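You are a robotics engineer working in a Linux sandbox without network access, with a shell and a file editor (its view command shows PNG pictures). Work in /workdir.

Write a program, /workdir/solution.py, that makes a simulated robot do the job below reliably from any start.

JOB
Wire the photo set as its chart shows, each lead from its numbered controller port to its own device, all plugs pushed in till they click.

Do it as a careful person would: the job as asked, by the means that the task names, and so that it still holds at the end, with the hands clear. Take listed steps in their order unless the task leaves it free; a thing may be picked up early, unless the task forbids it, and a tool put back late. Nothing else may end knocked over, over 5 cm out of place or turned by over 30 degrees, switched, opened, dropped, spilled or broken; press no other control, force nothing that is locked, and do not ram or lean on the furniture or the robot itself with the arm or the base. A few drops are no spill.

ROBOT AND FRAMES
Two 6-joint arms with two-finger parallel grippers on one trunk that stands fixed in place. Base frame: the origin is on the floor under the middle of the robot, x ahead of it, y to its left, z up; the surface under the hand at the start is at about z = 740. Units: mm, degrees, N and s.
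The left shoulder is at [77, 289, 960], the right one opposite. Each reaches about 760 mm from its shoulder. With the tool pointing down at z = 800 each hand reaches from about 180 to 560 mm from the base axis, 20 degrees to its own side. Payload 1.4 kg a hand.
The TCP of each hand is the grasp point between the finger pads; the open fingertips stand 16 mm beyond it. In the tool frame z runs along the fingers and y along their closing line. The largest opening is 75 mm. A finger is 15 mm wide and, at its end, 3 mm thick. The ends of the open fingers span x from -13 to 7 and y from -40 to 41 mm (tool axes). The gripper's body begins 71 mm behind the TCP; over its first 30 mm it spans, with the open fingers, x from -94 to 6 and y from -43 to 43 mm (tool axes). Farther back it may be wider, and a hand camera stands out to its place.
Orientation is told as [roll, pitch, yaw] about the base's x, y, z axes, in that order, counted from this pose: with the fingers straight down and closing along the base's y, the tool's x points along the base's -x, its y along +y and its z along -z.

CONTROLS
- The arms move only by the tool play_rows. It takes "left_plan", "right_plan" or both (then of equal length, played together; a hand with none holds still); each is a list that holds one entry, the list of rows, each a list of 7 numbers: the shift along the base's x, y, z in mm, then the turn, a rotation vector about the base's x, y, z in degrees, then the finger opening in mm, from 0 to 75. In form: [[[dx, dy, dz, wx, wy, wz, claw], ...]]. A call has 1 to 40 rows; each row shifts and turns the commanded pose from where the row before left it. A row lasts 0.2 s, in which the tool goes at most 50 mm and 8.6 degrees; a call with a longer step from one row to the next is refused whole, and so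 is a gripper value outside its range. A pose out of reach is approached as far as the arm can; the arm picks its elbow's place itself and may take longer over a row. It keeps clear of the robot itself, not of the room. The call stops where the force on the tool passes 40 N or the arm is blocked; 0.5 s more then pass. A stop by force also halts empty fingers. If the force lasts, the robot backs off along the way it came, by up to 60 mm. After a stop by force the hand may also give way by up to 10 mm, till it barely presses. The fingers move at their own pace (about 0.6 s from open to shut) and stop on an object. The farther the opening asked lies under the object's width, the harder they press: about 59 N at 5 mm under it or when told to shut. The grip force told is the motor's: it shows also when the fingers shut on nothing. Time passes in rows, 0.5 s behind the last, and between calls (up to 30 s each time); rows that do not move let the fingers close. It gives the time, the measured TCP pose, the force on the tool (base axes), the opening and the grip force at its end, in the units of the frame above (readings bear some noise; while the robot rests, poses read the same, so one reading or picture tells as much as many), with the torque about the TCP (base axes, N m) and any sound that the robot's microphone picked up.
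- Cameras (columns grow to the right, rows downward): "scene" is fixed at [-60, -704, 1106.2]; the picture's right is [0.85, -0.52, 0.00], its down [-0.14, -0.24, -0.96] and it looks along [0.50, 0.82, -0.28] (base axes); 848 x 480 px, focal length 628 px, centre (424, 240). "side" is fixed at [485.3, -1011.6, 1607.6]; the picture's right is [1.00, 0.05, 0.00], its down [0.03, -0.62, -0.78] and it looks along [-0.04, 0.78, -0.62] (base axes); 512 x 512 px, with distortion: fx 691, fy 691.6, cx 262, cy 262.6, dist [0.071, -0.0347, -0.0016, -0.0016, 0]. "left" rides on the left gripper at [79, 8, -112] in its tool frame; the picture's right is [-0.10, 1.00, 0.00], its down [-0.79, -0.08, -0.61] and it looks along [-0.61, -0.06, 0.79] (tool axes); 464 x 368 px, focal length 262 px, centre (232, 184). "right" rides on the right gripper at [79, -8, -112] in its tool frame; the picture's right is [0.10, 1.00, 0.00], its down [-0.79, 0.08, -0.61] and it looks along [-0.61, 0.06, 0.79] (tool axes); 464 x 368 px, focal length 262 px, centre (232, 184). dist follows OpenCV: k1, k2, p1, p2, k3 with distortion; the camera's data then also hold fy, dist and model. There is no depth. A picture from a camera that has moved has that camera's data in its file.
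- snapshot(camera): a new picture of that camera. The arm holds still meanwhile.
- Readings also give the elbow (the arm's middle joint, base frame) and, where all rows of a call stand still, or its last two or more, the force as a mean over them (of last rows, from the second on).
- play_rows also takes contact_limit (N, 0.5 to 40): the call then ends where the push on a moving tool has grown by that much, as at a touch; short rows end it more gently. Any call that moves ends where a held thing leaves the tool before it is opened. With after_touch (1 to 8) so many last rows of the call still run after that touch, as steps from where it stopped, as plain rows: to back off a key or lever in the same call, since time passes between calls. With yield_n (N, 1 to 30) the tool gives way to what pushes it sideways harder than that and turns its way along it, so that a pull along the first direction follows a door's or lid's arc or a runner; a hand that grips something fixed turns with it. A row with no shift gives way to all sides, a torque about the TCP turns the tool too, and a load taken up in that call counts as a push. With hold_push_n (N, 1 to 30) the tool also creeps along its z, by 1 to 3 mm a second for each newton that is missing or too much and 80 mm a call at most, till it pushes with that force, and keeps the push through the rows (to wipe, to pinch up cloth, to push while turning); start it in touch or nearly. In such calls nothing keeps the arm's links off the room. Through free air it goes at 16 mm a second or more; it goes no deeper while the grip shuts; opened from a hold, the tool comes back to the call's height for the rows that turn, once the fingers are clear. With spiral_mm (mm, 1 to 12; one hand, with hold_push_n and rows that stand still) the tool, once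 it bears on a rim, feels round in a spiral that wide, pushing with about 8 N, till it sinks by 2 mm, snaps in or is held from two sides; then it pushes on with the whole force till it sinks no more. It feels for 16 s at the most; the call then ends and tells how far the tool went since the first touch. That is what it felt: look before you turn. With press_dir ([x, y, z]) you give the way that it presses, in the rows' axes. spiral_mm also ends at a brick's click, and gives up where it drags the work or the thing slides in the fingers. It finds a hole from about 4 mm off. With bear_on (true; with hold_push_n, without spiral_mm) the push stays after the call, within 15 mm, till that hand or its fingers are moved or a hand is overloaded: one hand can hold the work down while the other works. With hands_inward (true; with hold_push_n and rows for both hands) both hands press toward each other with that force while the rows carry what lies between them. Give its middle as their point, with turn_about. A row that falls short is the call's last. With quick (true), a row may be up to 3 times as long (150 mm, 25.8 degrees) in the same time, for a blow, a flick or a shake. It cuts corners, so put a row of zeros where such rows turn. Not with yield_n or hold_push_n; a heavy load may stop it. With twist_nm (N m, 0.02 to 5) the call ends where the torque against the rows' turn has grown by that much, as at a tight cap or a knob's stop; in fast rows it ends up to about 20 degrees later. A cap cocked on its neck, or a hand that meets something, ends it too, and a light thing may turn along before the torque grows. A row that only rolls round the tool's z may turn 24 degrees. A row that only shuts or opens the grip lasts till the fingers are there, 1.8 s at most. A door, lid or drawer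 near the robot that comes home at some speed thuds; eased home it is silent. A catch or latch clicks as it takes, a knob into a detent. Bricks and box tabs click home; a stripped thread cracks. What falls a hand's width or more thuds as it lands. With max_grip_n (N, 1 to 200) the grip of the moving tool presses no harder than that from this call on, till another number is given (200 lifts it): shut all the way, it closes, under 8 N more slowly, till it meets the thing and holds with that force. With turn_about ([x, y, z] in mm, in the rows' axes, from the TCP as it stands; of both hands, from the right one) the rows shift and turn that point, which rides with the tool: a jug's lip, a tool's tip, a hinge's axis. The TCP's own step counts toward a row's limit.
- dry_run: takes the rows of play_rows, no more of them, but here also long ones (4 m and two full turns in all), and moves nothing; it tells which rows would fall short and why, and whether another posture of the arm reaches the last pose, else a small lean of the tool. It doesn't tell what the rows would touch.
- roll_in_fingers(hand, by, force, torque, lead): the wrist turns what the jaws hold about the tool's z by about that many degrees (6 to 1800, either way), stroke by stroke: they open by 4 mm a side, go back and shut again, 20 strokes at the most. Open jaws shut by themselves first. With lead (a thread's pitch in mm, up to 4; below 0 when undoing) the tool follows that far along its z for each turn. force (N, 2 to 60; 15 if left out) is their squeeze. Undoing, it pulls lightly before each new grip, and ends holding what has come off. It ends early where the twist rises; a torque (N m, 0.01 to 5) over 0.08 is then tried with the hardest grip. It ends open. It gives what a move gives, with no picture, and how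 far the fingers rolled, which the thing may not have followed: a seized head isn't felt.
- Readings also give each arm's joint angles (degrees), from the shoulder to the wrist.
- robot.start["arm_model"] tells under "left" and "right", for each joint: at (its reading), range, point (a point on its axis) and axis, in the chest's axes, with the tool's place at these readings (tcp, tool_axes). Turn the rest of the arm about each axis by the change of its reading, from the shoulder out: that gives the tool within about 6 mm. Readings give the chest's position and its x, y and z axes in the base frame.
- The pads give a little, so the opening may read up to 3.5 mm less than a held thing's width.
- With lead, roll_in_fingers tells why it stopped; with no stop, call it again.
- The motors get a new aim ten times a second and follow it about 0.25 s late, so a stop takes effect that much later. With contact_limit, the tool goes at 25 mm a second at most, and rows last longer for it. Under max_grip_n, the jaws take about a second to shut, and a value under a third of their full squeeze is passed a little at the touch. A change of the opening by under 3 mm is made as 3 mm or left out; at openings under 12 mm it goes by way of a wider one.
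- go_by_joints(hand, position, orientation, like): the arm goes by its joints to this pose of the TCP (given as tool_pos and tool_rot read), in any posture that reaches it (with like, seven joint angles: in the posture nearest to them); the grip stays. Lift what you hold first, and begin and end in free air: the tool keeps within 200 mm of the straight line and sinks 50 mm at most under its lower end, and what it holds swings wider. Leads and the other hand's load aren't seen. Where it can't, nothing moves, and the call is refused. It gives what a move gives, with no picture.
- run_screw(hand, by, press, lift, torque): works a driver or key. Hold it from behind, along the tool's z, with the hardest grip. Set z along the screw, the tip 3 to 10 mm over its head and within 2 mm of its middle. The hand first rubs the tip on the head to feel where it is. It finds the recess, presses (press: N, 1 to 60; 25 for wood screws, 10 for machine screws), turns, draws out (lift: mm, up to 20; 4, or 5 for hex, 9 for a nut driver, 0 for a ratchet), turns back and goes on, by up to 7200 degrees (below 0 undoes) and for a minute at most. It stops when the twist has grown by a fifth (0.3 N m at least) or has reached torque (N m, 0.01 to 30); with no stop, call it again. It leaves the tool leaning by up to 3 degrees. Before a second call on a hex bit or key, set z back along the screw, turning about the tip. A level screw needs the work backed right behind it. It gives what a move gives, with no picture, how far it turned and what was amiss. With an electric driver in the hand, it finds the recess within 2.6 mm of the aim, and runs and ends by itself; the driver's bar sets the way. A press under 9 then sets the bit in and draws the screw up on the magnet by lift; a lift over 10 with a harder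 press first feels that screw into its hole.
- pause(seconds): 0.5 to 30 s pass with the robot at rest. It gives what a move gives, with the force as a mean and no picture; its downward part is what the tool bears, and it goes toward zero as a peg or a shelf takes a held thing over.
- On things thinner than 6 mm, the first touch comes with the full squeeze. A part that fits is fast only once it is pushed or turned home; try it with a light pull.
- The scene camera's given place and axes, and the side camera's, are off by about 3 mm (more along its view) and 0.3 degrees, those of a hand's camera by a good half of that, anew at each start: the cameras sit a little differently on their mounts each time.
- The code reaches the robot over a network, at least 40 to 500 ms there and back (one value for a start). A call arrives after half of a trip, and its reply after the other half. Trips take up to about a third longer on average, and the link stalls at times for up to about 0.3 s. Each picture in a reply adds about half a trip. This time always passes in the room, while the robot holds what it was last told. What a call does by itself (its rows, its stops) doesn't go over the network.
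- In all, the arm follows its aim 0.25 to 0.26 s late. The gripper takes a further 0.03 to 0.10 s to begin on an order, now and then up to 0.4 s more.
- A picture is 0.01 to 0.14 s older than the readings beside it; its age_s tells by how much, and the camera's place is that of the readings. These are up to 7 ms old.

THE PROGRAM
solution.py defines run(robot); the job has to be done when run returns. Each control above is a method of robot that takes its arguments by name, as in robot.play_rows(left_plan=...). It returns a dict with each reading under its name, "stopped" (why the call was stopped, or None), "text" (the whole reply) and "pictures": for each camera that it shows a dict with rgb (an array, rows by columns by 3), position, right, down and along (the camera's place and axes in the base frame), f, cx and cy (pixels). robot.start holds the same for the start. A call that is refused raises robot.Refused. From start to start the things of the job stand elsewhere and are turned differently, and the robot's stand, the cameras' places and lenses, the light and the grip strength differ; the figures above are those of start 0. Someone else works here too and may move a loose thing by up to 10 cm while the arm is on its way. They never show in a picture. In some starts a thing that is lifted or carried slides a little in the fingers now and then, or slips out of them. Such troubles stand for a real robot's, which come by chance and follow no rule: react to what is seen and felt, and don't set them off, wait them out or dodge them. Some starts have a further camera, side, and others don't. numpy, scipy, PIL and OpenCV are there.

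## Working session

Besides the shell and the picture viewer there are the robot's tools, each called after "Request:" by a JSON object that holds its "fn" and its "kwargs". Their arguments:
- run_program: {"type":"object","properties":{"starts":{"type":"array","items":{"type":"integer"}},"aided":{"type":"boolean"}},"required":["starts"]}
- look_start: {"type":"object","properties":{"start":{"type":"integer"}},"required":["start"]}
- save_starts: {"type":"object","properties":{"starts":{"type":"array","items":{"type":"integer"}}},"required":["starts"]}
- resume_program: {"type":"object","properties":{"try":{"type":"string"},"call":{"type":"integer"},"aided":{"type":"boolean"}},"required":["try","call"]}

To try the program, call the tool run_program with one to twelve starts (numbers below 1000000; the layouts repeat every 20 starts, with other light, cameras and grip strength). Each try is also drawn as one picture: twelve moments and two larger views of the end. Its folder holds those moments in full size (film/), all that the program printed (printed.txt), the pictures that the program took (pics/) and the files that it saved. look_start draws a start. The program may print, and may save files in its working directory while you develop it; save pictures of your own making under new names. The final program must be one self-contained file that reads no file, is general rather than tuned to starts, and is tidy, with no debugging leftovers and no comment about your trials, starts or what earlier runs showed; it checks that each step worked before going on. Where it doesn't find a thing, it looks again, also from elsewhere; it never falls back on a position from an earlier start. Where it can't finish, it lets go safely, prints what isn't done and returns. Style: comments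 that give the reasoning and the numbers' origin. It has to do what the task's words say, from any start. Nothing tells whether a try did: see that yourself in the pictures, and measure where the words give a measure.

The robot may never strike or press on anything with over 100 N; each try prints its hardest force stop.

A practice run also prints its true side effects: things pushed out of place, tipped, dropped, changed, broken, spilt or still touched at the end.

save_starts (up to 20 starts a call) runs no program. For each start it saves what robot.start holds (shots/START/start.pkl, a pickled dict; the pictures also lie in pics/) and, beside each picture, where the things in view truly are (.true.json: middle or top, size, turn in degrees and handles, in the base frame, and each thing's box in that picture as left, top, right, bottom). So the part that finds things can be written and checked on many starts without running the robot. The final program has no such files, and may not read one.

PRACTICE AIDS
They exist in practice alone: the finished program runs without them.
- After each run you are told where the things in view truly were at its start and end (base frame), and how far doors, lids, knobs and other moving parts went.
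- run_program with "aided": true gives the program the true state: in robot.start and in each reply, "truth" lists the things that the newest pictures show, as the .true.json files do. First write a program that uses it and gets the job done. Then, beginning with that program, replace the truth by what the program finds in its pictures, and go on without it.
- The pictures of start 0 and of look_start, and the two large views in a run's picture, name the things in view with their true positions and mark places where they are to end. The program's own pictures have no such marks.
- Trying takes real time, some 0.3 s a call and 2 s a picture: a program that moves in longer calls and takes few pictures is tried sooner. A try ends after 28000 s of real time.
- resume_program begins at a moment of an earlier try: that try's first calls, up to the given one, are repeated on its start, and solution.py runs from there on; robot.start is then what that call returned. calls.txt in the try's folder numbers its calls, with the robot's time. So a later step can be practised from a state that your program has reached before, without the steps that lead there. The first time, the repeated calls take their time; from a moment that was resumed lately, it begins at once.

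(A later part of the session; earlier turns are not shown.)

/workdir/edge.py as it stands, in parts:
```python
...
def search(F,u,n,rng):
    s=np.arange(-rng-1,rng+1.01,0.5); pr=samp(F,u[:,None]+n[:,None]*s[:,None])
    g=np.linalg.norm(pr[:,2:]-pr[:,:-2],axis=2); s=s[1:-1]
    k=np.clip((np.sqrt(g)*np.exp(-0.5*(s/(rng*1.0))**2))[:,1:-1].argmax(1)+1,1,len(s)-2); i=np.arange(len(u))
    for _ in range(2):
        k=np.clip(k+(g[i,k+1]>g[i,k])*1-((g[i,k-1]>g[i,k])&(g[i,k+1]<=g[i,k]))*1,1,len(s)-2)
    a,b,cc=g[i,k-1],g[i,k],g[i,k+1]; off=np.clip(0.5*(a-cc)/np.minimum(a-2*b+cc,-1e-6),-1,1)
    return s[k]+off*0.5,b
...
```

Request:
{"fn": "run_program", "kwargs": {"starts": [0,1,3,9,13,16], "aided": true}}

```text
start 0: the program ran to its end; ended at 1361 s after 884 calls; force stops 1, the hardest at 40 N; side effects: none; picture: runs/014_start0/film.png
truly, at the start (base frame, mm): yellow lead middle [488.0, 286.0, 743.0]; yellow plug middle [459.0, 195.0, 746.0], turned 174.0 degrees; yellow plug middle [501.0, 191.0, 746.0], turned 176.0 degrees; red lead middle [421.0, 270.0, 743.0]; red plug middle [344.0, 143.0, 746.0], turned 156.0 degrees; red plug middle [386.0, 133.0, 746.0], turned 164.0 degrees; blue lead middle [310.0, -267.0, 743.0]; blue plug middle [299.0, -121.0, 746.0], turned -3.0 degrees; blue plug middle [341.0, -126.0, 746.0], turned -9.0 degrees; green lead middle [432.0, -121.0, 742.0]; green plug middle [348.0, -24.0, 746.0], turned 32.0 degrees; green plug middle [384.0, -2.0, 746.0], turned 32.0 degrees; white lead middle [354.0, -303.0, 743.0]; white plug middle [390.0, -214.0, 746.0], turned -32.0 degrees; white plug middle [424.0, -233.0, 746.0], turned -33.0 degrees
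truly, at the end (base frame, mm): yellow lead middle [437.0, 111.0, 757.0]; yellow plug middle [526.0, 50.0, 770.0], turned -91.0 degrees; yellow plug middle [526.0, 169.0, 770.0], turned -89.0 degrees; red lead middle [412.0, 158.0, 752.0]; red plug middle [526.0, 10.0, 771.0], turned -91.0 degrees; red plug middle [525.0, 315.0, 770.0], turned -90.0 degrees; blue lead middle [471.0, -210.0, 755.0]; blue plug middle [520.0, -36.0, 763.0], turned 98.0 degrees; blue plug middle [526.0, -386.0, 770.0], turned -89.0 degrees; green lead middle [461.0, -165.0, 761.0]; green plug middle [319.0, -30.0, 746.0], turned -136.0 degrees; green plug middle [529.0, -285.0, 770.0], turned -90.0 degrees; white lead middle [435.0, -147.0, 755.0]; white plug middle [529.0, -110.0, 770.0], turned -90.0 degrees; white plug middle [528.0, -190.0, 770.0], turned -91.0 degrees; chalk pack middle [435.0, -605.0, 749.0], turned 7.0 degrees
truly, parts that move: teal club box left lid wing turns from 90 (shut) to 0 (open) degrees: 0 at the start, 0 to 0 on the way, 0 at the end
Not done: the green lead is not home in the port 4.
Not done: the blue lead is not home in the port 3.

start 1: the program ran to its end; ended at 2271 s after 1594 calls; force stops 1, the hardest at 42 N; side effects: none; picture: runs/014_start1/film.png
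truly, at the start (base frame, mm): yellow lead middle [349.0, 310.0, 743.0]; yellow plug middle [353.0, 214.0, 746.0], turned -164.0 degrees; yellow plug middle [394.0, 226.0, 746.0], turned -164.0 degrees; red lead middle [278.0, 110.0, 742.0]; red plug middle [279.0, -36.0, 746.0], turned -171.0 degrees; red plug middle [320.0, -30.0, 746.0], turned -171.0 degrees; blue lead middle [303.0, -246.0, 742.0]; blue plug middle [268.0, -105.0, 746.0], turned 6.0 degrees; blue plug middle [309.0, -101.0, 746.0], turned 6.0 degrees; green lead middle [383.0, -66.0, 742.0]; green plug middle [407.0, 60.0, 746.0], turned -20.0 degrees; green plug middle [446.0, 45.0, 746.0], turned -20.0 degrees; white lead middle [459.0, -368.0, 742.0]; white plug middle [415.0, -281.0, 746.0], turned 16.0 degrees; white plug middle [456.0, -269.0, 746.0], turned 16.0 degrees
truly, at the end (base frame, mm): yellow lead middle [371.0, 171.0, 749.0]; yellow plug middle [437.0, 112.0, 746.0], turned -110.0 degrees; yellow plug middle [477.0, 169.0, 769.0], turned -89.0 degrees; red lead middle [358.0, 162.0, 751.0]; red plug middle [477.0, 10.0, 770.0], turned -91.0 degrees; red plug middle [477.0, 314.0, 770.0], turned -89.0 degrees; blue lead middle [272.0, -335.0, 690.0]; blue plug middle [476.0, -386.0, 770.0], turned -88.0 degrees; green lead middle [386.0, -180.0, 752.0]; green plug middle [477.0, -285.0, 770.0], turned -90.0 degrees; green plug middle [479.0, -70.0, 770.0], turned -90.0 degrees; white lead middle [384.0, -153.0, 763.0]; white plug middle [478.0, -110.0, 770.0], turned -90.0 degrees; white plug middle [478.0, -190.0, 770.0], turned -90.0 degrees; chalk pack middle [385.0, -605.0, 749.0], turned 7.0 degrees; teal club box lid flap middle [420.0, -705.0, 741.0], turned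 to 0.0 degrees (shut 90.0, open 0.0)
truly, parts that move: teal club box lid flap turns from 90 (shut) to 0 (open) degrees: 0 at the start, 0 to 0 on the way, 0 at the end
Not done: the blue lead is not home in the port 3.
Not done: the yellow lead is not home in the port 1.

start 3: the program ran to its end; ended at 2138 s after 1422 calls; force stops 0; side effects: none; picture: runs/014_start3/film.png
truly, at the start (base frame, mm): yellow lead middle [408.0, 350.0, 743.0]; yellow plug middle [387.0, 256.0, 746.0], turned -180.0 degrees; yellow plug middle [429.0, 256.0, 746.0], turned -180.0 degrees; red lead middle [339.0, 310.0, 742.0]; red plug middle [311.0, 167.0, 746.0], turned 177.0 degrees; red plug middle [353.0, 165.0, 746.0], turned 177.0 degrees; blue lead middle [442.0, -164.0, 743.0]; blue plug middle [383.0, -32.0, 746.0], turned 12.0 degrees; blue plug middle [427.0, -19.0, 746.0], turned 15.0 degrees; green lead middle [443.0, 0.0, 742.0]; green plug middle [466.0, 127.0, 746.0], turned -19.0 degrees; green plug middle [506.0, 113.0, 746.0], turned -19.0 degrees; white lead middle [511.0, -295.0, 743.0]; white plug middle [462.0, -222.0, 746.0], turned 39.0 degrees; white plug middle [495.0, -196.0, 746.0], turned 39.0 degrees
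truly, at the end (base frame, mm): yellow lead middle [438.0, 210.0, 756.0]; yellow plug middle [527.0, 150.0, 770.0], turned -89.0 degrees; yellow plug middle [527.0, 270.0, 770.0], turned -90.0 degrees; red lead middle [407.0, 261.0, 754.0]; red plug middle [527.0, 110.0, 771.0], turned -90.0 degrees; red plug middle [527.0, 415.0, 770.0], turned -90.0 degrees; blue lead middle [489.0, -73.0, 768.0]; blue plug middle [526.0, 70.0, 770.0], turned -90.0 degrees; blue plug middle [526.0, -284.0, 770.0], turned -92.0 degrees; green lead middle [470.0, 33.0, 769.0]; green plug middle [483.0, 16.0, 762.0], turned -64.0 degrees; green plug middle [529.0, 30.0, 770.0], turned 90.0 degrees; white lead middle [482.0, -5.0, 755.0]; white plug middle [529.0, -10.0, 770.0], turned -90.0 degrees; white plug middle [528.0, -90.0, 770.0], turned -90.0 degrees; chalk pack middle [435.0, -505.0, 749.0], turned 7.0 degrees
Not done: the green lead is not home in the camera.
Not done: the blue lead is not home in the port 3.

start 9: the program ran to its end; ended at 1582 s after 985 calls; force stops 1, the hardest at 40 N; side effects: none; picture: runs/014_start9/film.png
truly, at the start (base frame, mm): yellow lead middle [422.0, 314.0, 743.0]; yellow plug middle [378.0, 229.0, 746.0], turned 165.0 degrees; yellow plug middle [419.0, 218.0, 746.0], turned 165.0 degrees; red lead middle [354.0, 243.0, 742.0]; red plug middle [308.0, 119.0, 746.0], turned 144.0 degrees; red plug middle [342.0, 95.0, 746.0], turned 144.0 degrees; blue lead middle [353.0, -213.0, 742.0]; blue plug middle [336.0, -69.0, 746.0], turned -1.0 degrees; blue plug middle [378.0, -70.0, 746.0], turned -1.0 degrees; green lead middle [461.0, 104.0, 742.0]; green plug middle [456.0, 232.0, 746.0], turned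 -7.0 degrees; green plug middle [497.0, 227.0, 746.0], turned -7.0 degrees; white lead middle [431.0, -285.0, 743.0]; white plug middle [413.0, -188.0, 746.0], turned -2.0 degrees; white plug middle [455.0, -190.0, 746.0], turned -2.0 degrees
truly, at the end (base frame, mm): yellow lead middle [437.0, 210.0, 756.0]; yellow plug middle [527.0, 150.0, 770.0], turned -90.0 degrees; yellow plug middle [525.0, 270.0, 770.0], turned -89.0 degrees; red lead middle [347.0, 243.0, 742.0]; red plug middle [308.0, 119.0, 746.0], turned 144.0 degrees; red plug middle [342.0, 95.0, 746.0], turned 144.0 degrees; blue lead middle [419.0, -106.0, 753.0]; blue plug middle [527.0, 70.0, 770.0], turned -90.0 degrees; blue plug middle [526.0, -285.0, 770.0], turned -90.0 degrees; green lead middle [456.0, 107.0, 742.0]; green plug middle [456.0, 235.0, 746.0], turned -7.0 degrees; green plug middle [497.0, 227.0, 746.0], turned -7.0 degrees; white lead middle [468.0, -36.0, 756.0]; white plug middle [488.0, -48.0, 754.0], turned 31.0 degrees; white plug middle [529.0, -90.0, 770.0], turned -90.0 degrees; chalk pack middle [435.0, -505.0, 749.0], turned 7.0 degrees
truly, parts that move: teal club box lid flap turns from 90 (shut) to 0 (open) degrees: 0 at the start, 0 to 0 on the way, 0 at the end; teal club box left lid wing turns from 90 (shut) to 0 (open) degrees: 0 at the start, 0 to 0 on the way, 0 at the end
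Not done: the white lead is not home in the port 5.
Not done: the green lead is not home in the camera.
Not done: the green lead is not home in the port 4.
Not done: the blue lead is not home in the port 3.
Not done: the red lead is not home in the back light.
Not done: the red lead is not home in the port 2.

start 13: the program ran to its end; ended at 1416 s after 1072 calls; force stops 0; side effects: none; picture: runs/014_start13/film.png
truly, at the start (base frame, mm): yellow lead middle [458.0, 421.0, 742.0]; yellow plug middle [415.0, 337.0, 746.0], turned 163.0 degrees; yellow plug middle [456.0, 325.0, 746.0], turned 163.0 degrees; red lead middle [307.0, 205.0, 742.0]; red plug middle [259.0, 68.0, 746.0], turned 169.0 degrees; red plug middle [300.0, 60.0, 746.0], turned 169.0 degrees; blue lead middle [244.0, -234.0, 742.0]; blue plug middle [252.0, -89.0, 746.0], turned -11.0 degrees; blue plug middle [293.0, -97.0, 746.0], turned -11.0 degrees; green lead middle [457.0, 21.0, 742.0]; green plug middle [420.0, 143.0, 746.0], turned 8.0 degrees; green plug middle [461.0, 149.0, 746.0], turned 8.0 degrees; white lead middle [469.0, -314.0, 742.0]; white plug middle [423.0, -235.0, 746.0], turned 30.0 degrees; white plug middle [459.0, -214.0, 746.0], turned 30.0 degrees
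truly, at the end (base frame, mm): yellow lead middle [458.0, 421.0, 742.0]; yellow plug middle [415.0, 337.0, 746.0], turned 163.0 degrees; yellow plug middle [456.0, 325.0, 746.0], turned 163.0 degrees; red lead middle [357.0, 262.0, 753.0]; red plug middle [476.0, 109.0, 771.0], turned -89.0 degrees; red plug middle [477.0, 415.0, 770.0], turned -90.0 degrees; blue lead middle [369.0, -107.0, 754.0]; blue plug middle [477.0, 70.0, 770.0], turned -90.0 degrees; blue plug middle [477.0, -285.0, 770.0], turned -90.0 degrees; green lead middle [365.0, -79.0, 752.0]; green plug middle [478.0, 30.0, 770.0], turned -90.0 degrees; green plug middle [479.0, -185.0, 770.0], turned -91.0 degrees; white lead middle [469.0, -315.0, 742.0]; white plug middle [420.0, -236.0, 746.0], turned 29.0 degrees; white plug middle [462.0, -214.0, 746.0], turned 29.0 degrees; chalk pack middle [385.0, -505.0, 749.0], turned 7.0 degrees
truly, parts that move: teal club box lid flap turns from 90 (shut) to 0 (open) degrees: 0 at the start, 0 to 0 on the way, 0 at the end
Not done: the white lead is not home in the timer.
Not done: the white lead is not home in the port 5.
Not done: the yellow lead is not home in the turntable.
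Not done: the yellow lead is not home in the port 1.

start 16: the program crashed; ended at 2 s after 2 calls; force stops 0; side effects: none; picture: runs/014_start16/film.png
truly, at the start (base frame, mm): yellow lead middle [482.0, 191.0, 743.0]; yellow plug middle [416.0, 121.0, 746.0], turned 150.0 degrees; yellow plug middle [452.0, 100.0, 746.0], turned 150.0 degrees; red lead middle [380.0, 124.0, 742.0]; red plug middle [311.0, -4.0, 746.0], turned 160.0 degrees; red plug middle [350.0, -18.0, 746.0], turned 160.0 degrees; blue lead middle [277.0, -326.0, 741.0]; blue plug middle [295.0, -182.0, 746.0], turned -15.0 degrees; blue plug middle [336.0, -193.0, 746.0], turned -15.0 degrees; green lead middle [460.0, -99.0, 742.0]; green plug middle [446.0, 28.0, 746.0], turned -3.0 degrees; green plug middle [488.0, 26.0, 746.0], turned -3.0 degrees; white lead middle [498.0, -415.0, 743.0]; white plug middle [467.0, -322.0, 746.0], turned 6.0 degrees; white plug middle [509.0, -317.0, 746.0], turned 6.0 degrees
truly, at the end (base frame, mm): yellow lead middle [482.0, 191.0, 743.0]; yellow plug middle [416.0, 121.0, 746.0], turned 150.0 degrees; yellow plug middle [452.0, 100.0, 746.0], turned 150.0 degrees; red lead middle [380.0, 124.0, 742.0]; red plug middle [311.0, -4.0, 746.0], turned 160.0 degrees; red plug middle [350.0, -18.0, 746.0], turned 160.0 degrees; blue lead middle [277.0, -326.0, 741.0]; blue plug middle [295.0, -182.0, 746.0], turned -15.0 degrees; blue plug middle [336.0, -193.0, 746.0], turned -15.0 degrees; green lead middle [460.0, -99.0, 742.0]; green plug middle [446.0, 28.0, 746.0], turned -3.0 degrees; green plug middle [488.0, 26.0, 746.0], turned -3.0 degrees; white lead middle [498.0, -415.0, 743.0]; white plug middle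 [467.0, -322.0, 746.0], turned 6.0 degrees; white plug middle [509.0, -317.0, 746.0], turned 6.0 degrees
Traceback (most recent call last):
  File "solution.py", line 1343, in run
    dev.main(_run,robot)
    ~~~~~~~~^^^^^^^^^^^^
  File "/workdir/dev.py", line 36, in main
    try: run(ROB)
         ~~~^^^^^
  File "solution.py", line 1329, in run
    hands["left"].park()
    ~~~~~~~~~~~~~~~~~~^^
  File "solution.py", line 955, in park
    return self.travel(np.r_[place, 0, 0, 10])
           ~~~~~~~~~~~^^^^^^^^^^^^^^^^^^^^^^^^
  File "solution.py", line 783, in travel
    done = most > min(0, first - 2) and self.follow(best)
                                        ~~~~~~~~~~~^^^^^^
  File "solution.py", line 741, in follow
    if not self.send(commands):
           ~~~~~~~~~^^^^^^^^^^
  File "solution.py", line 687, in send
    self.read(self.robot.play_rows(**plan, **options))
              ~~~~~~~~~~~~~~~~~~~~^^^^^^^^^^^^^^^^^^^
  File "/workdir/dev.py", line 19, in f
    r=getattr(s.r,name)(**kw); s.n+=1; s.t=r.get('t',s.t)
Refused: 75.1 is not a number from 0 to 75
```

```bash
cd /workdir; cat > summ.py <<'EOF'
"""summ.py out.txt : compact event list"""
import sys,re
for f in sys.argv[1:]:
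    o=[];n=0
    for l in open(f):
        t,l=(l.split(' ',1)+[''])[:2]; l=re.sub(r' +',' ',l.strip()).replace('[ ','[').replace(' ]',']'); w=l.split()
        if not w: continue
        c=t.split('/')[-1]
        if w[0]=='SURVEY': o.append('\n'+' '.join(w[:2]))
        elif w[0]=='TOUCH': o.append('T')
        elif w[0]=='SWEEP': o.append('~')
        elif w[0]=='PUSH': o.append('p')
        elif w[0]=='GRIP': o.append(' G'+w[1])
        elif w[0]=='SLIDE': o.append(f' SL@{c}')
        elif w[0]=='STOPPED': o.append(f' STOP@{c}')
        elif w[0]=='crowd' and float(w[1])>15: o.append(' cr'+str(int(float(w[1]))))
        elif w[0]=='close': o.append(' c' if float(w[w.index('tails')-1])>.42 else ' c!')
        elif w[0]=='SEATED': m=re.search(r'SEATED (\w+) (.*?) (-?[\d.]+) (-?[\d.]+) [\[N]',l); o.append(f' S({m.group(3)},{m.group(4)})')
        elif w[0]=='RESULT': o.append(f" ={w[1][0]}-{''.join(w[2:-1])[:5]}:{w[-1][0]}@{c} |")
        elif w[-1]=='FAILED': o.append(' F'+w[0][0])
    print(f,re.sub(r'~+',lambda m:f'~{len(m.group())}',re.sub(r'p{2,}',lambda m:f'p{len(m.group())}',''.join(o))))
EOF
python summ.py runs/014_start{0,9,13}/out.txt; grep -h -E "SURVEY|  cal" runs/014*/out.txt | cut -c1-170
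```

```text
runs/014_start0/out.txt 
SURVEY right c G11.1T~9T~10p4 =w-timer:T@69 | c G10.7T~8T~12T~14 =w-port5:F@138 | S(14.0,0.0) S(1.0,0.0) c cr59 c SL@151 c G10.7T~8p5 =w-port5:T@189 | c G11.1 =g-camer:F@205 | S(14.0,0.0) S(14.0,0.0) c G11.1 =g-camer:F@224 | S(14.0,0.0) S(14.0,0.0) c G11.1 =g-camer:F@243 | S(14.0,0.0) S(14.0,0.0) c G11.1T~10T~13T~11p2 STOP@313 Ft =g-camer:F@316 | S(6.0,0.95) G10.4p2 =g-camer:T@330 | c G11.1T~3p4 =b-mainl:T@389 | c G11.1T~8p8 =b-port3:F@424 | S(3.5,0.4) S(8.0,0.45) G0.0 =b-port3:F@437 | S(2.0,0.39) S(4.5,0.41) c! c! c! c S(1.5,0.66) S(1.0,0.58) S(1.0,0.92) S(14.0,0.0) S(14.0,0.0) S(-1.5,0.82) S(4.0,0.37) S(4.5,0.42) c! c! c c! c c c! c S(1.5,0.6) S(1.0,0.67) S(1.0,0.87) S(14.0,0.0) S(14.0,0.0) S(-1.0,0.82) S(3.0,0.38) S(5.5,0.42) c! c! c! c c! S(1.5,0.72) S(0.5,0.59) S(0.5,0.9) S(14.0,0.0) S(14.0,0.0) S(-1.5,0.83) S(2.5,0.39) S(4.0,0.41) c! c c c! c!
SURVEY left c G10.1T~2p3 =y-turnt:T@765 | c G10.8T~1p4 =y-port1:T@794 | c cr84 c cr87 c cr87 c G10.4T~7p4 =r-backl:T@845 | c G10.7T~2p4 =r-port2:T@871 | S(-0.5,0.89) S(1.5,0.72) S(1.5,0.84) S(14.0,0.19) S(0.5,0.55)
runs/014_start9/out.txt 
SURVEY right c G10.6T~7p3 =w-timer:T@51 | c G11.2T~1p6 STOP@75p =w-port5:F@78 | S(0.5,0.0) S(2.0,0.01) Ft c! c c G3.0 Ft c! c! c! c! c! c! Ft Ft Ft Ft c G10.9T~3p3 =b-mainl:T@191 | c G11.2T~3p2T~2p2 =b-port3:T@227 | S(1.0,0.6) S(-0.0,0.0) S(1.0,0.02) S(14.0,0.0) S(14.0,0.0) S(14.0,0.0) S(14.0,0.0) S(-1.0,0.88) Ft Ft c! c! c! c! c! Ft c! c! Ft c! Ft Ft Ft Ft Ft S(1.5,0.69) S(14.0,0.0) S(1.5,0.01) S(14.0,0.0) S(14.0,0.0) S(14.0,0.0) S(14.0,0.0) S(-1.0,0.88) Ft Ft c! c! c! c! c! c! c c! c! Ft Ft Ft Ft S(2.0,0.65) S(1.5,0.0) S(1.0,0.01) S(14.0,0.0) S(14.0,0.0) S(14.0,0.0) S(14.0,0.0) S(-1.0,0.88) Ft Ft c! c! c! c! c! c! c! c! Ft Ft Ft Ft
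SURVEY left c G10.9T~5p5 STOP@629p =y-turnt:T@632 | c cr51 c SL@641 c G11.2T~5p5 STOP@673p =y-port1:F@676 | S(5.5,0.87) G11.2p3 =y-port1:T@691 | S(1.0,0.92) S(1.5,0.67) S(14.0,0.0) S(14.0,0.0) S(14.0,0.0) S(14.0,0.0) S(1.5,0.93) S(1.5,0.67) S(14.0,0.0) S(14.0,0.0) S(14.0,0.0) S(14.0,0.0) S(1.5,0.94) S(1.0,0.67) S(14.0,0.0) S(14.0,0.0) S(14.0,0.0) S(14.0,0.0)
runs/014_start13/out.txt 
SURVEY right Ft c G10.2T~9T~12T~13 =g-camer:F@157 | S(14.0,0.0) S(14.0,0.0) c G11.1 =g-camer:F@182 | S(14.0,0.0) S(14.0,0.0) Ft c G11.1 =g-camer:F@203 | S(14.0,0.0) S(14.0,0.0) c G10.8 =g-camer:F@228 | S(14.0,0.0) S(14.0,0.0) Ft c G10.8 =g-camer:F@251 | S(14.0,0.0) S(14.0,0.0) c cr198 c cr197 c cr198 c G11.1T~8p4 =g-camer:T@303 | c cr66 c cr56 c cr56 c G10.8T~4p2 =g-port4:T@346 | c cr178 c SL@356 c cr204 c SL@372 c cr204 c SL@388 c G10.5T~4p4 =b-mainl:T@421 | c G10.5T~2p4 =b-port3:T@447 | S(7.0,0.04) S(4.0,0.06) S(14.0,0.0) S(1.0,0.06) S(1.0,0.91) S(1.0,0.71) S(-1.0,0.83) S(2.0,0.58) S(8.5,0.01) S(3.0,0.05) S(14.0,0.0) S(1.0,0.08) S(-0.0,0.86) S(1.5,0.75) S(-1.0,0.85) S(2.5,0.58) S(8.0,0.01) S(4.0,0.06) S(14.0,0.0) S(1.0,0.06) S(-0.0,0.88) S(1.0,0.73) S(-1.0,0.85) S(2.0,0.59)
SURVEY left c G10.8T~8T~9p5 =r-backl:T@815 | c G11.1T~3p4 =r-port2:T@842 | S(14.0,0.0) S(14.0,0.0) S(14.0,0.0) S(-0.0,0.0) S(-1.5,0.88) S(-0.5,0.81) S(14.0,0.0) S(1.0,0.0) S(14.0,0.0) S(11.0,0.01) S(-1.0,0.85) S(-0.5,0.79) S(14.0,0.0) S(0.5,0.0) S(14.0,0.0) S(3.0,0.01) S(-1.5,0.87) S(-0.5,0.8)
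23/17   cal [0.96, 0.98, 0.94, 0.95, 0.91, 0.9, 0.9] [1582, 1582, 1583, 1584, 1581, 1580, 1581]
23/17 SURVEY right [ 0.3 -0.  -0.2 -2.7  0.7 -0.8] [ 0.2 -0.  -0.   0.2  0.2  0.7] [549.5 -30.9 741. ] {'yellow': [-82.0, 228.0], 'red': [-196.0, 176.0], 'blue': [-200.0,
1104/741   cal [0.95, 0.9, 0.87, 0.94, 0.85, 0.73, 0.91] [593, 997, 994, 998, 1003, 1000, 1002]
1104/741 SURVEY left [-0.1  0.4 -0.1  4.9 -0.5 -0.5] [ 0.2  0.  -0.   0.3  0.2  0.5] [518.8 -31.2 742.9] {'yellow': [-81.0, 228.0], 'red': [-198.0, 173.0], 'blue': [-9.0,
24/17   cal [0.93, 0.97, 0.93, 0.95, 0.94, 0.88, 0.88] [1469, 1466, 1469, 1469, 1469, 1467, 1470]
24/17 SURVEY right [ 0.4  0.1 -0.1 -0.4  1.1 -3.1] [ 0.2  0.  -0.   0.2  0.1  0.2] [489.9 -33.1 741.9] {'yellow': [-98.0, 258.0], 'red': [-212.0, -5.0], 'blue': [-182.0, 
1994/1356   cal [0.97, 0.94, 0.92, 0.95, 0.89, 0.84, 0.98] [1401, 1401, 1400, 1400, 1400, 1400, 1400]
1994/1356 SURVEY left [-0.5  0.2  0.4 -1.4 -1.   1.8] [0.2 0.  0.  0.2 0.2 0.2] [493.3 -33.6 737.8] {'yellow': [-97.0, 258.0], 'red': [-170.0, 1.0], 'white': [2.0, -172.0
24/17   cal [0.96, 0.98, 0.91, 0.96, 0.91, 0.88, 0.9] [1338, 1340, 1339, 1337, 1338, 1340, 1341]
24/17 SURVEY right [ 0.2  0.1  0.4 -0.2  1.  -0.1] [0.2 0.  0.  0.2 0.1 0.1] [488.6  68.3 739.8] {'yellow': [-34.0, 258.0], 'red': [-232.0, -2.0], 'blue': [-198.0, -168.0
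990/704   cal [0.93, 0.93, 0.91, 0.95, 0.88, 0.82, 0.97] [1251, 1252, 1252, 1251, 1252, 1251, 1252]
990/704 SURVEY left [-0.5  0.2 -0.3  2.9 -2.4  1.1] [ 0.2  0.  -0.   0.2  0.2  0.1] [478.8  66.2 741.7] {'yellow': [-75.0, 269.0], 'red': [-232.0, -1.0], 'white': [-35.0,
24/17   cal [1.0, 1.0, 0.97, 0.89, 0.86, 0.89] [1123, 1125, 1122, 1123, 1125, 1125]
24/17 SURVEY right [ 0.2  0.5 -0.5  0.8  0.4 -2.3] [ 0.2  0.  -0.   0.2  0.3  0.2] [536.1  68.5 740.2] {'red': [-187.0, 99.0], 'blue': [-157.0, -101.0], 'green': [-35.0, 
1877/1285   cal [0.91, 0.86, 0.9, 0.95, 0.77, 0.8, 0.97] [1183, 1178, 1185, 1185, 1184, 1182, 1183]
1877/1285 SURVEY left [-0.   0.1  0.1  1.   0.3  1.9] [0.2 0.  0.  0.2 0.2 0.2] [536.1  71.3 741.9] {'yellow': [-111.0, 189.0], 'red': [-230.0, 98.0], 'blue': [-45.0, -35
28/18   cal [0.95, 0.98, 0.95, 0.96, 0.94, 0.87, 0.88] [1451, 1452, 1452, 1453, 1452, 1454, 1451]
28/18 SURVEY right [-0.2  0.  -0.2 -1.3 -0.5 -3.2] [ 0.2  0.  -0.   0.1  0.2  0.1] [546.1  70.  740.9] {'yellow': [-121.0, 151.0], 'red': [-198.0, 26.0], 'blue': [-205.0,
976/603   cal [0.94, 0.94, 0.92, 0.95, 0.89, 0.84, 1.0] [1254, 1254, 1254, 1254, 1253, 1251, 1254]
976/603 SURVEY left [ 0.1  0.3 -0.3  1.8  0.  -2.3] [ 0.2  0.  -0.   0.2  0.2  0.1] [532.9  70.6 740. ] {'yellow': [-121.0, 151.0], 'red': [-198.0, 26.0], 'green': [-43.0
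```

```bash
cd /workdir; ls; wc -l src/*; cat src/1_geometry.py
```

```text
__pycache__
an1.py
an10.py
an2.py
an3.py
an4.py
an5.py
an6.py
an7.py
an8.py
an9.py
armk.py
ba.py
ba11.pkl
ba12.pkl
ba3.pkl
ba6.pkl
build.py
cal1.py
dev.py
edge.py
exp.py
geo.py
grip6.pkl
held.py
kin.py
lay.pkl
lib.py
mont.py
o.sh
old
pics
plot.py
prep.py
pv.py
refit.py
refit2.py
runs
shots
show.py
sol.py
solution.py
src
start0
summ.py
sw.py
t1.py
t10.py
t11.py
t12.py
t13.py
t14.pkl
t14.py
t15.pkl
t15.py
t16.py
t17.py
t18.py
t19.py
t2.py
t3.out
t3.pkl
t3.py
t4.py
t5.py
t6.py
t7.py
t8.py
t9.pkl
t9.py
view
views.pkl
vv.py
  227 src/1_geometry.py
  298 src/2_vision.py
  365 src/3_arm.py
  409 src/4_hand.py
   39 src/6_run.py
 1338 total
"""Wires the photo set: five leads, each from its controller port to its device.

The set is bolted down as one row of boxes, so it serves as the yardstick: it is found in
the fixed cameras, and each arm then calibrates itself on it with its hand camera.  Every
plug is picked off the table with the hand leaning back, felt into its socket, and rocked
home under a growing push till it clicks.

Units: mm, degrees, N.  Unless said otherwise, places are in the set's frame: the base's
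axes, with the origin on the table under port 3, on the line of the boxes' front faces.
"""
import functools
import itertools
from collections import namedtuple

import cv2
import numpy as np
from scipy.linalg import block_diag

X, Y, Z = np.eye(3)


def turn(vector):
    """Rotation matrix of a rotation vector in degrees."""
    return cv2.Rodrigues(np.radians(np.asarray(vector, float)))[0]


def turn_of(matrix):
    return np.degrees(cv2.Rodrigues(matrix)[0].ravel())


def unit(vectors):
    return vectors / (np.linalg.norm(vectors, axis=-1, keepdims=True) + 1e-9)


def tidy(matrix):
    """The rotation nearest to a matrix of rounded axes."""
    u, _, v = np.linalg.svd(np.asarray(matrix, float))
    return u @ v


def grid(*ranges):
    return np.stack(np.meshgrid(*ranges, indexing="ij"), -1).reshape(-1, len(ranges))


def span(half, step):
    """Even steps from -half to half, zero among them."""
    return np.arange(-round(half / step), round(half / step) + 1) * float(step)


def wrap(angle):
    return (angle + 180) % 360 - 180


# ---------------------------------------------------------------------------- the set
# Its sizes were measured by fitting boxes to calibrated pictures; good to about 1 mm.

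TABLE_HEIGHT = 740.0
Box = namedtuple("Box", "middle axes half pale")


def box(middle, size, roll=0, yaw=0, pale=False):
    return Box(np.array(middle, float), turn(yaw * Z) @ turn(roll * X), np.array(size) / 2, pale)


# Boxes with clean outlines: the cameras are calibrated on these.
LANDMARKS = [
    box((34, 345, 29.4), (68, 68, 56)),                          # foot of the back light
    box((61.3, 200, 29.4), (122.6, 124, 54.5), pale=True),       # turntable
    box((39, 0, 29.4), (78, 198, 56)),                           # controller
    box((28.7, -160, 29.4), (57.4, 61, 54.5), pale=True),        # timer
    box((34, -255, 29.4), (68, 64, 56)),                         # foot of the camera
    box((34, -355, 29.4), (68, 68, 56)),                         # foot of the main light
    box((38.5, 338, 177.2), (98, 15.5, 68), 12, -15),            # head of the back light
    box((38.5, -348, 177.2), (98, 15.5, 68), -12, 10),           # head of the main light
    box((46.3, -263, 120.7), (81, 31, 52.6)),                    # body of the camera
]
OBSTACLES = LANDMARKS + [
    box((48, -230, 120.7), (42, 36, 42)),                        # lens
    box((62, 200, 63), (112, 112, 16)),                          # platter
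    box((35, 345, 100), (12, 12, 90)),                           # the three stems
    box((35, -355, 100), (12, 12, 90)),
    box((35, -255, 76), (16, 16, 40)),
]

# The wide sockets take barrel plugs (10 mm pin), the narrow ones jack plugs (14 mm pin).
Socket = namedtuple("Socket", "y wide pale")
SOCKETS = {
    "port 1": Socket(80, True, False),
    "port 2": Socket(40, True, False),
    "port 3": Socket(0, True, False),
    "port 4": Socket(-40, False, False),
    "port 5": Socket(-80, False, False),
    "back light": Socket(345, True, False),
    "turntable": Socket(200, True, True),
    "timer": Socket(-160, False, True),
    "camera": Socket(-255, False, False),
    "main light": Socket(-355, True, False),
}
SOCKET_HEIGHT = 30.0


def mouth(name):
    return np.array([0, SOCKETS[name].y, SOCKET_HEIGHT])


# A plug's body is a cylinder; a plug is told by this cylinder's middle and by its axis,
# which points to the pin.  Behind the body come 10 mm of strain relief.
PLUG_RADIUS, PLUG_HALF = 5.75, 13.0
Plug = namedtuple("Plug", "middle axis score")

# The leads' colours as (log red/green, log blue/green), counted from the table's colour,
# which takes out the light's and the camera's cast.
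COLOURS = {
    "yellow": (0.03, -0.69),
    "red": (0.86, 0.20),
    "blue": (-0.41, 0.70),
    "green": (-0.53, -0.17),
    "white": (-0.11, 0.27),
}


def distance_to(points, body):
    """Distance of points from a box; below zero inside it."""
    beyond = np.abs((points - body.middle) @ body.axes) - body.half
    return np.linalg.norm(np.maximum(beyond, 0), axis=-1) + np.minimum(beyond.max(-1), 0)


def behind_set(points, eye):
    """Which points the set hides from an eye.  The boxes are shrunk by their edge radius,
    so that they do not hide their own outlines."""
    hidden = np.zeros(len(points), bool)
    for body in OBSTACLES:
        start, ray = (eye - body.middle) @ body.axes, (points - eye) @ body.axes + 1e-9
        one, two = (2.5 - body.half - start) / ray, (body.half - 2.5 - start) / ray
        enter, leave = np.minimum(one, two).max(1), np.maximum(one, two).min(1)
        hidden |= (enter < leave) & (enter < 0.995) & (leave > 0)
    return hidden


def set_outline(eye, step=5.0, radius=2.5):
    """The set's outline as seen from an eye: points, outward normals, tangents, paleness."""
    parts = []
    for body in LANDMARKS:
        local_eye = (eye - body.middle) @ body.axes
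        for along, signs in itertools.product(range(3), itertools.product((-1, 1), repeat=2)):
            corner = np.insert(np.array(signs, float), along, 0)
            tangent, core = np.eye(3)[along], corner * (body.half - radius)
            normal = unit(np.cross(local_eye - core, tangent))
            normal *= np.sign(normal @ corner)
            if (normal * corner).min() < 0:      # this rounded edge is not on the outline
                continue
            reach = body.half[along] - radius - 1
            run = np.linspace(-reach, reach, max(2, int(2 * reach / step)))[:, None]
            points = (core + radius * normal + run * tangent) @ body.axes.T + body.middle
            rest = np.r_[body.axes @ normal, body.axes @ tangent, body.pale]
            parts.append(np.c_[points, np.tile(rest, (len(run), 1))])
    rows = np.concatenate(parts)
    rows = rows[~behind_set(rows[:, :3], eye)]
    return rows[:, :3], rows[:, 3:6], rows[:, 6:9], rows[:, 9] > 0


# --------------------------------------------------------------------------- the hand
# A pose is (x, y, z, yaw, roll, tilt): the place of GRIP, the way the hand faces, its lean
# to the side, and its lean back from fingers straight down.

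DOWN = np.diag([-1.0, 1.0, -1.0])
# Where a lying plug's axis passes between the pads when the leaning fingertips are on the
# table (tool axes).
GRIP = np.array([-3.0, 0.0, 14.9])
# Cuts through a finger, taken from its outline in pictures: tool z, front x, thickness.
FINGER = [(17, -7, 3), (0, -19, 5), (-14, -35, 8.5), (-31, -55, 15.5), (-42, -75, 20),
          (-48, -98, 23), (-57, -98, 24)]
# The rest of the hand as (low corner, high corner): slide, motor, wrist, camera, its stalk.
PALM = [((-98, -43, -85), (6, 43, -57)), ((-95, -30, -108), (-17, 30, -85)),
        ((-78, -34, -200), (-12, 34, -108)), ((70, -22, -136), (100, 22, -106)),
        ((-12, -12, -127), (70, 12, -115))]


def attitude(yaw, roll, tilt):
    return turn(yaw * Z) @ turn(roll * X) @ turn(-tilt * Y) @ DOWN


def angles_of(rotation):
    m = rotation @ DOWN
    return np.degrees([np.arctan2(-m[0, 1], m[1, 1]), np.arcsin(m[2, 1]),
                       np.arctan2(m[2, 0], m[2, 2])])


# A held plug: its middle, counted from GRIP in tool axes, and the hand's tilt that levels it.
Held = namedtuple("Held", "middle tilt score")


def held_axis(tilt):
    return attitude(0, 0, tilt).T @ X


def hand_pieces(gap):
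    """The hand as convex pieces of 2 x 2 x 2 corners in tool axes, fingers first."""
    pieces = []
    for side in (-1, 1):
        cuts = [[[(x, side * (gap / 2 + y), z) for y in (0, thick)] for x in (front, 5)]
                for z, front, thick in FINGER]
        pieces += [np.array(pair, float) for pair in zip(cuts, cuts[1:])]
    return pieces + [grid(*zip(low, high)).reshape(2, 2, 2, 3) for low, high in PALM]


@functools.cache
def hand_skin(gap):
    """Points at most 8 mm apart all over the hand, counted from GRIP."""
    points = []
    for corners in hand_pieces(gap):
        counts = [int(np.linalg.norm(np.diff(corners, axis=k), axis=-1).max() / 8) + 2
                  for k in range(3)]
        mix = grid(*[np.linspace(0, 1, n) for n in counts])
        mix = mix[((mix == 0) | (mix == 1)).any(1)]
        weights = np.stack([1 - mix, mix], -1)
        points.append(np.einsum("ni,nj,nk,ijkx->nx", *weights.transpose(1, 0, 2), corners))
    return np.concatenate(points) - GRIP


def clearance(points):
    """Least distance between some points and the set; 100 stands for far."""
    middle = points.mean(0)
    near = [body for body in OBSTACLES if distance_to(middle, body) < 250]
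    return min([distance_to(points, body).min() for body in near] + [100.0])
```

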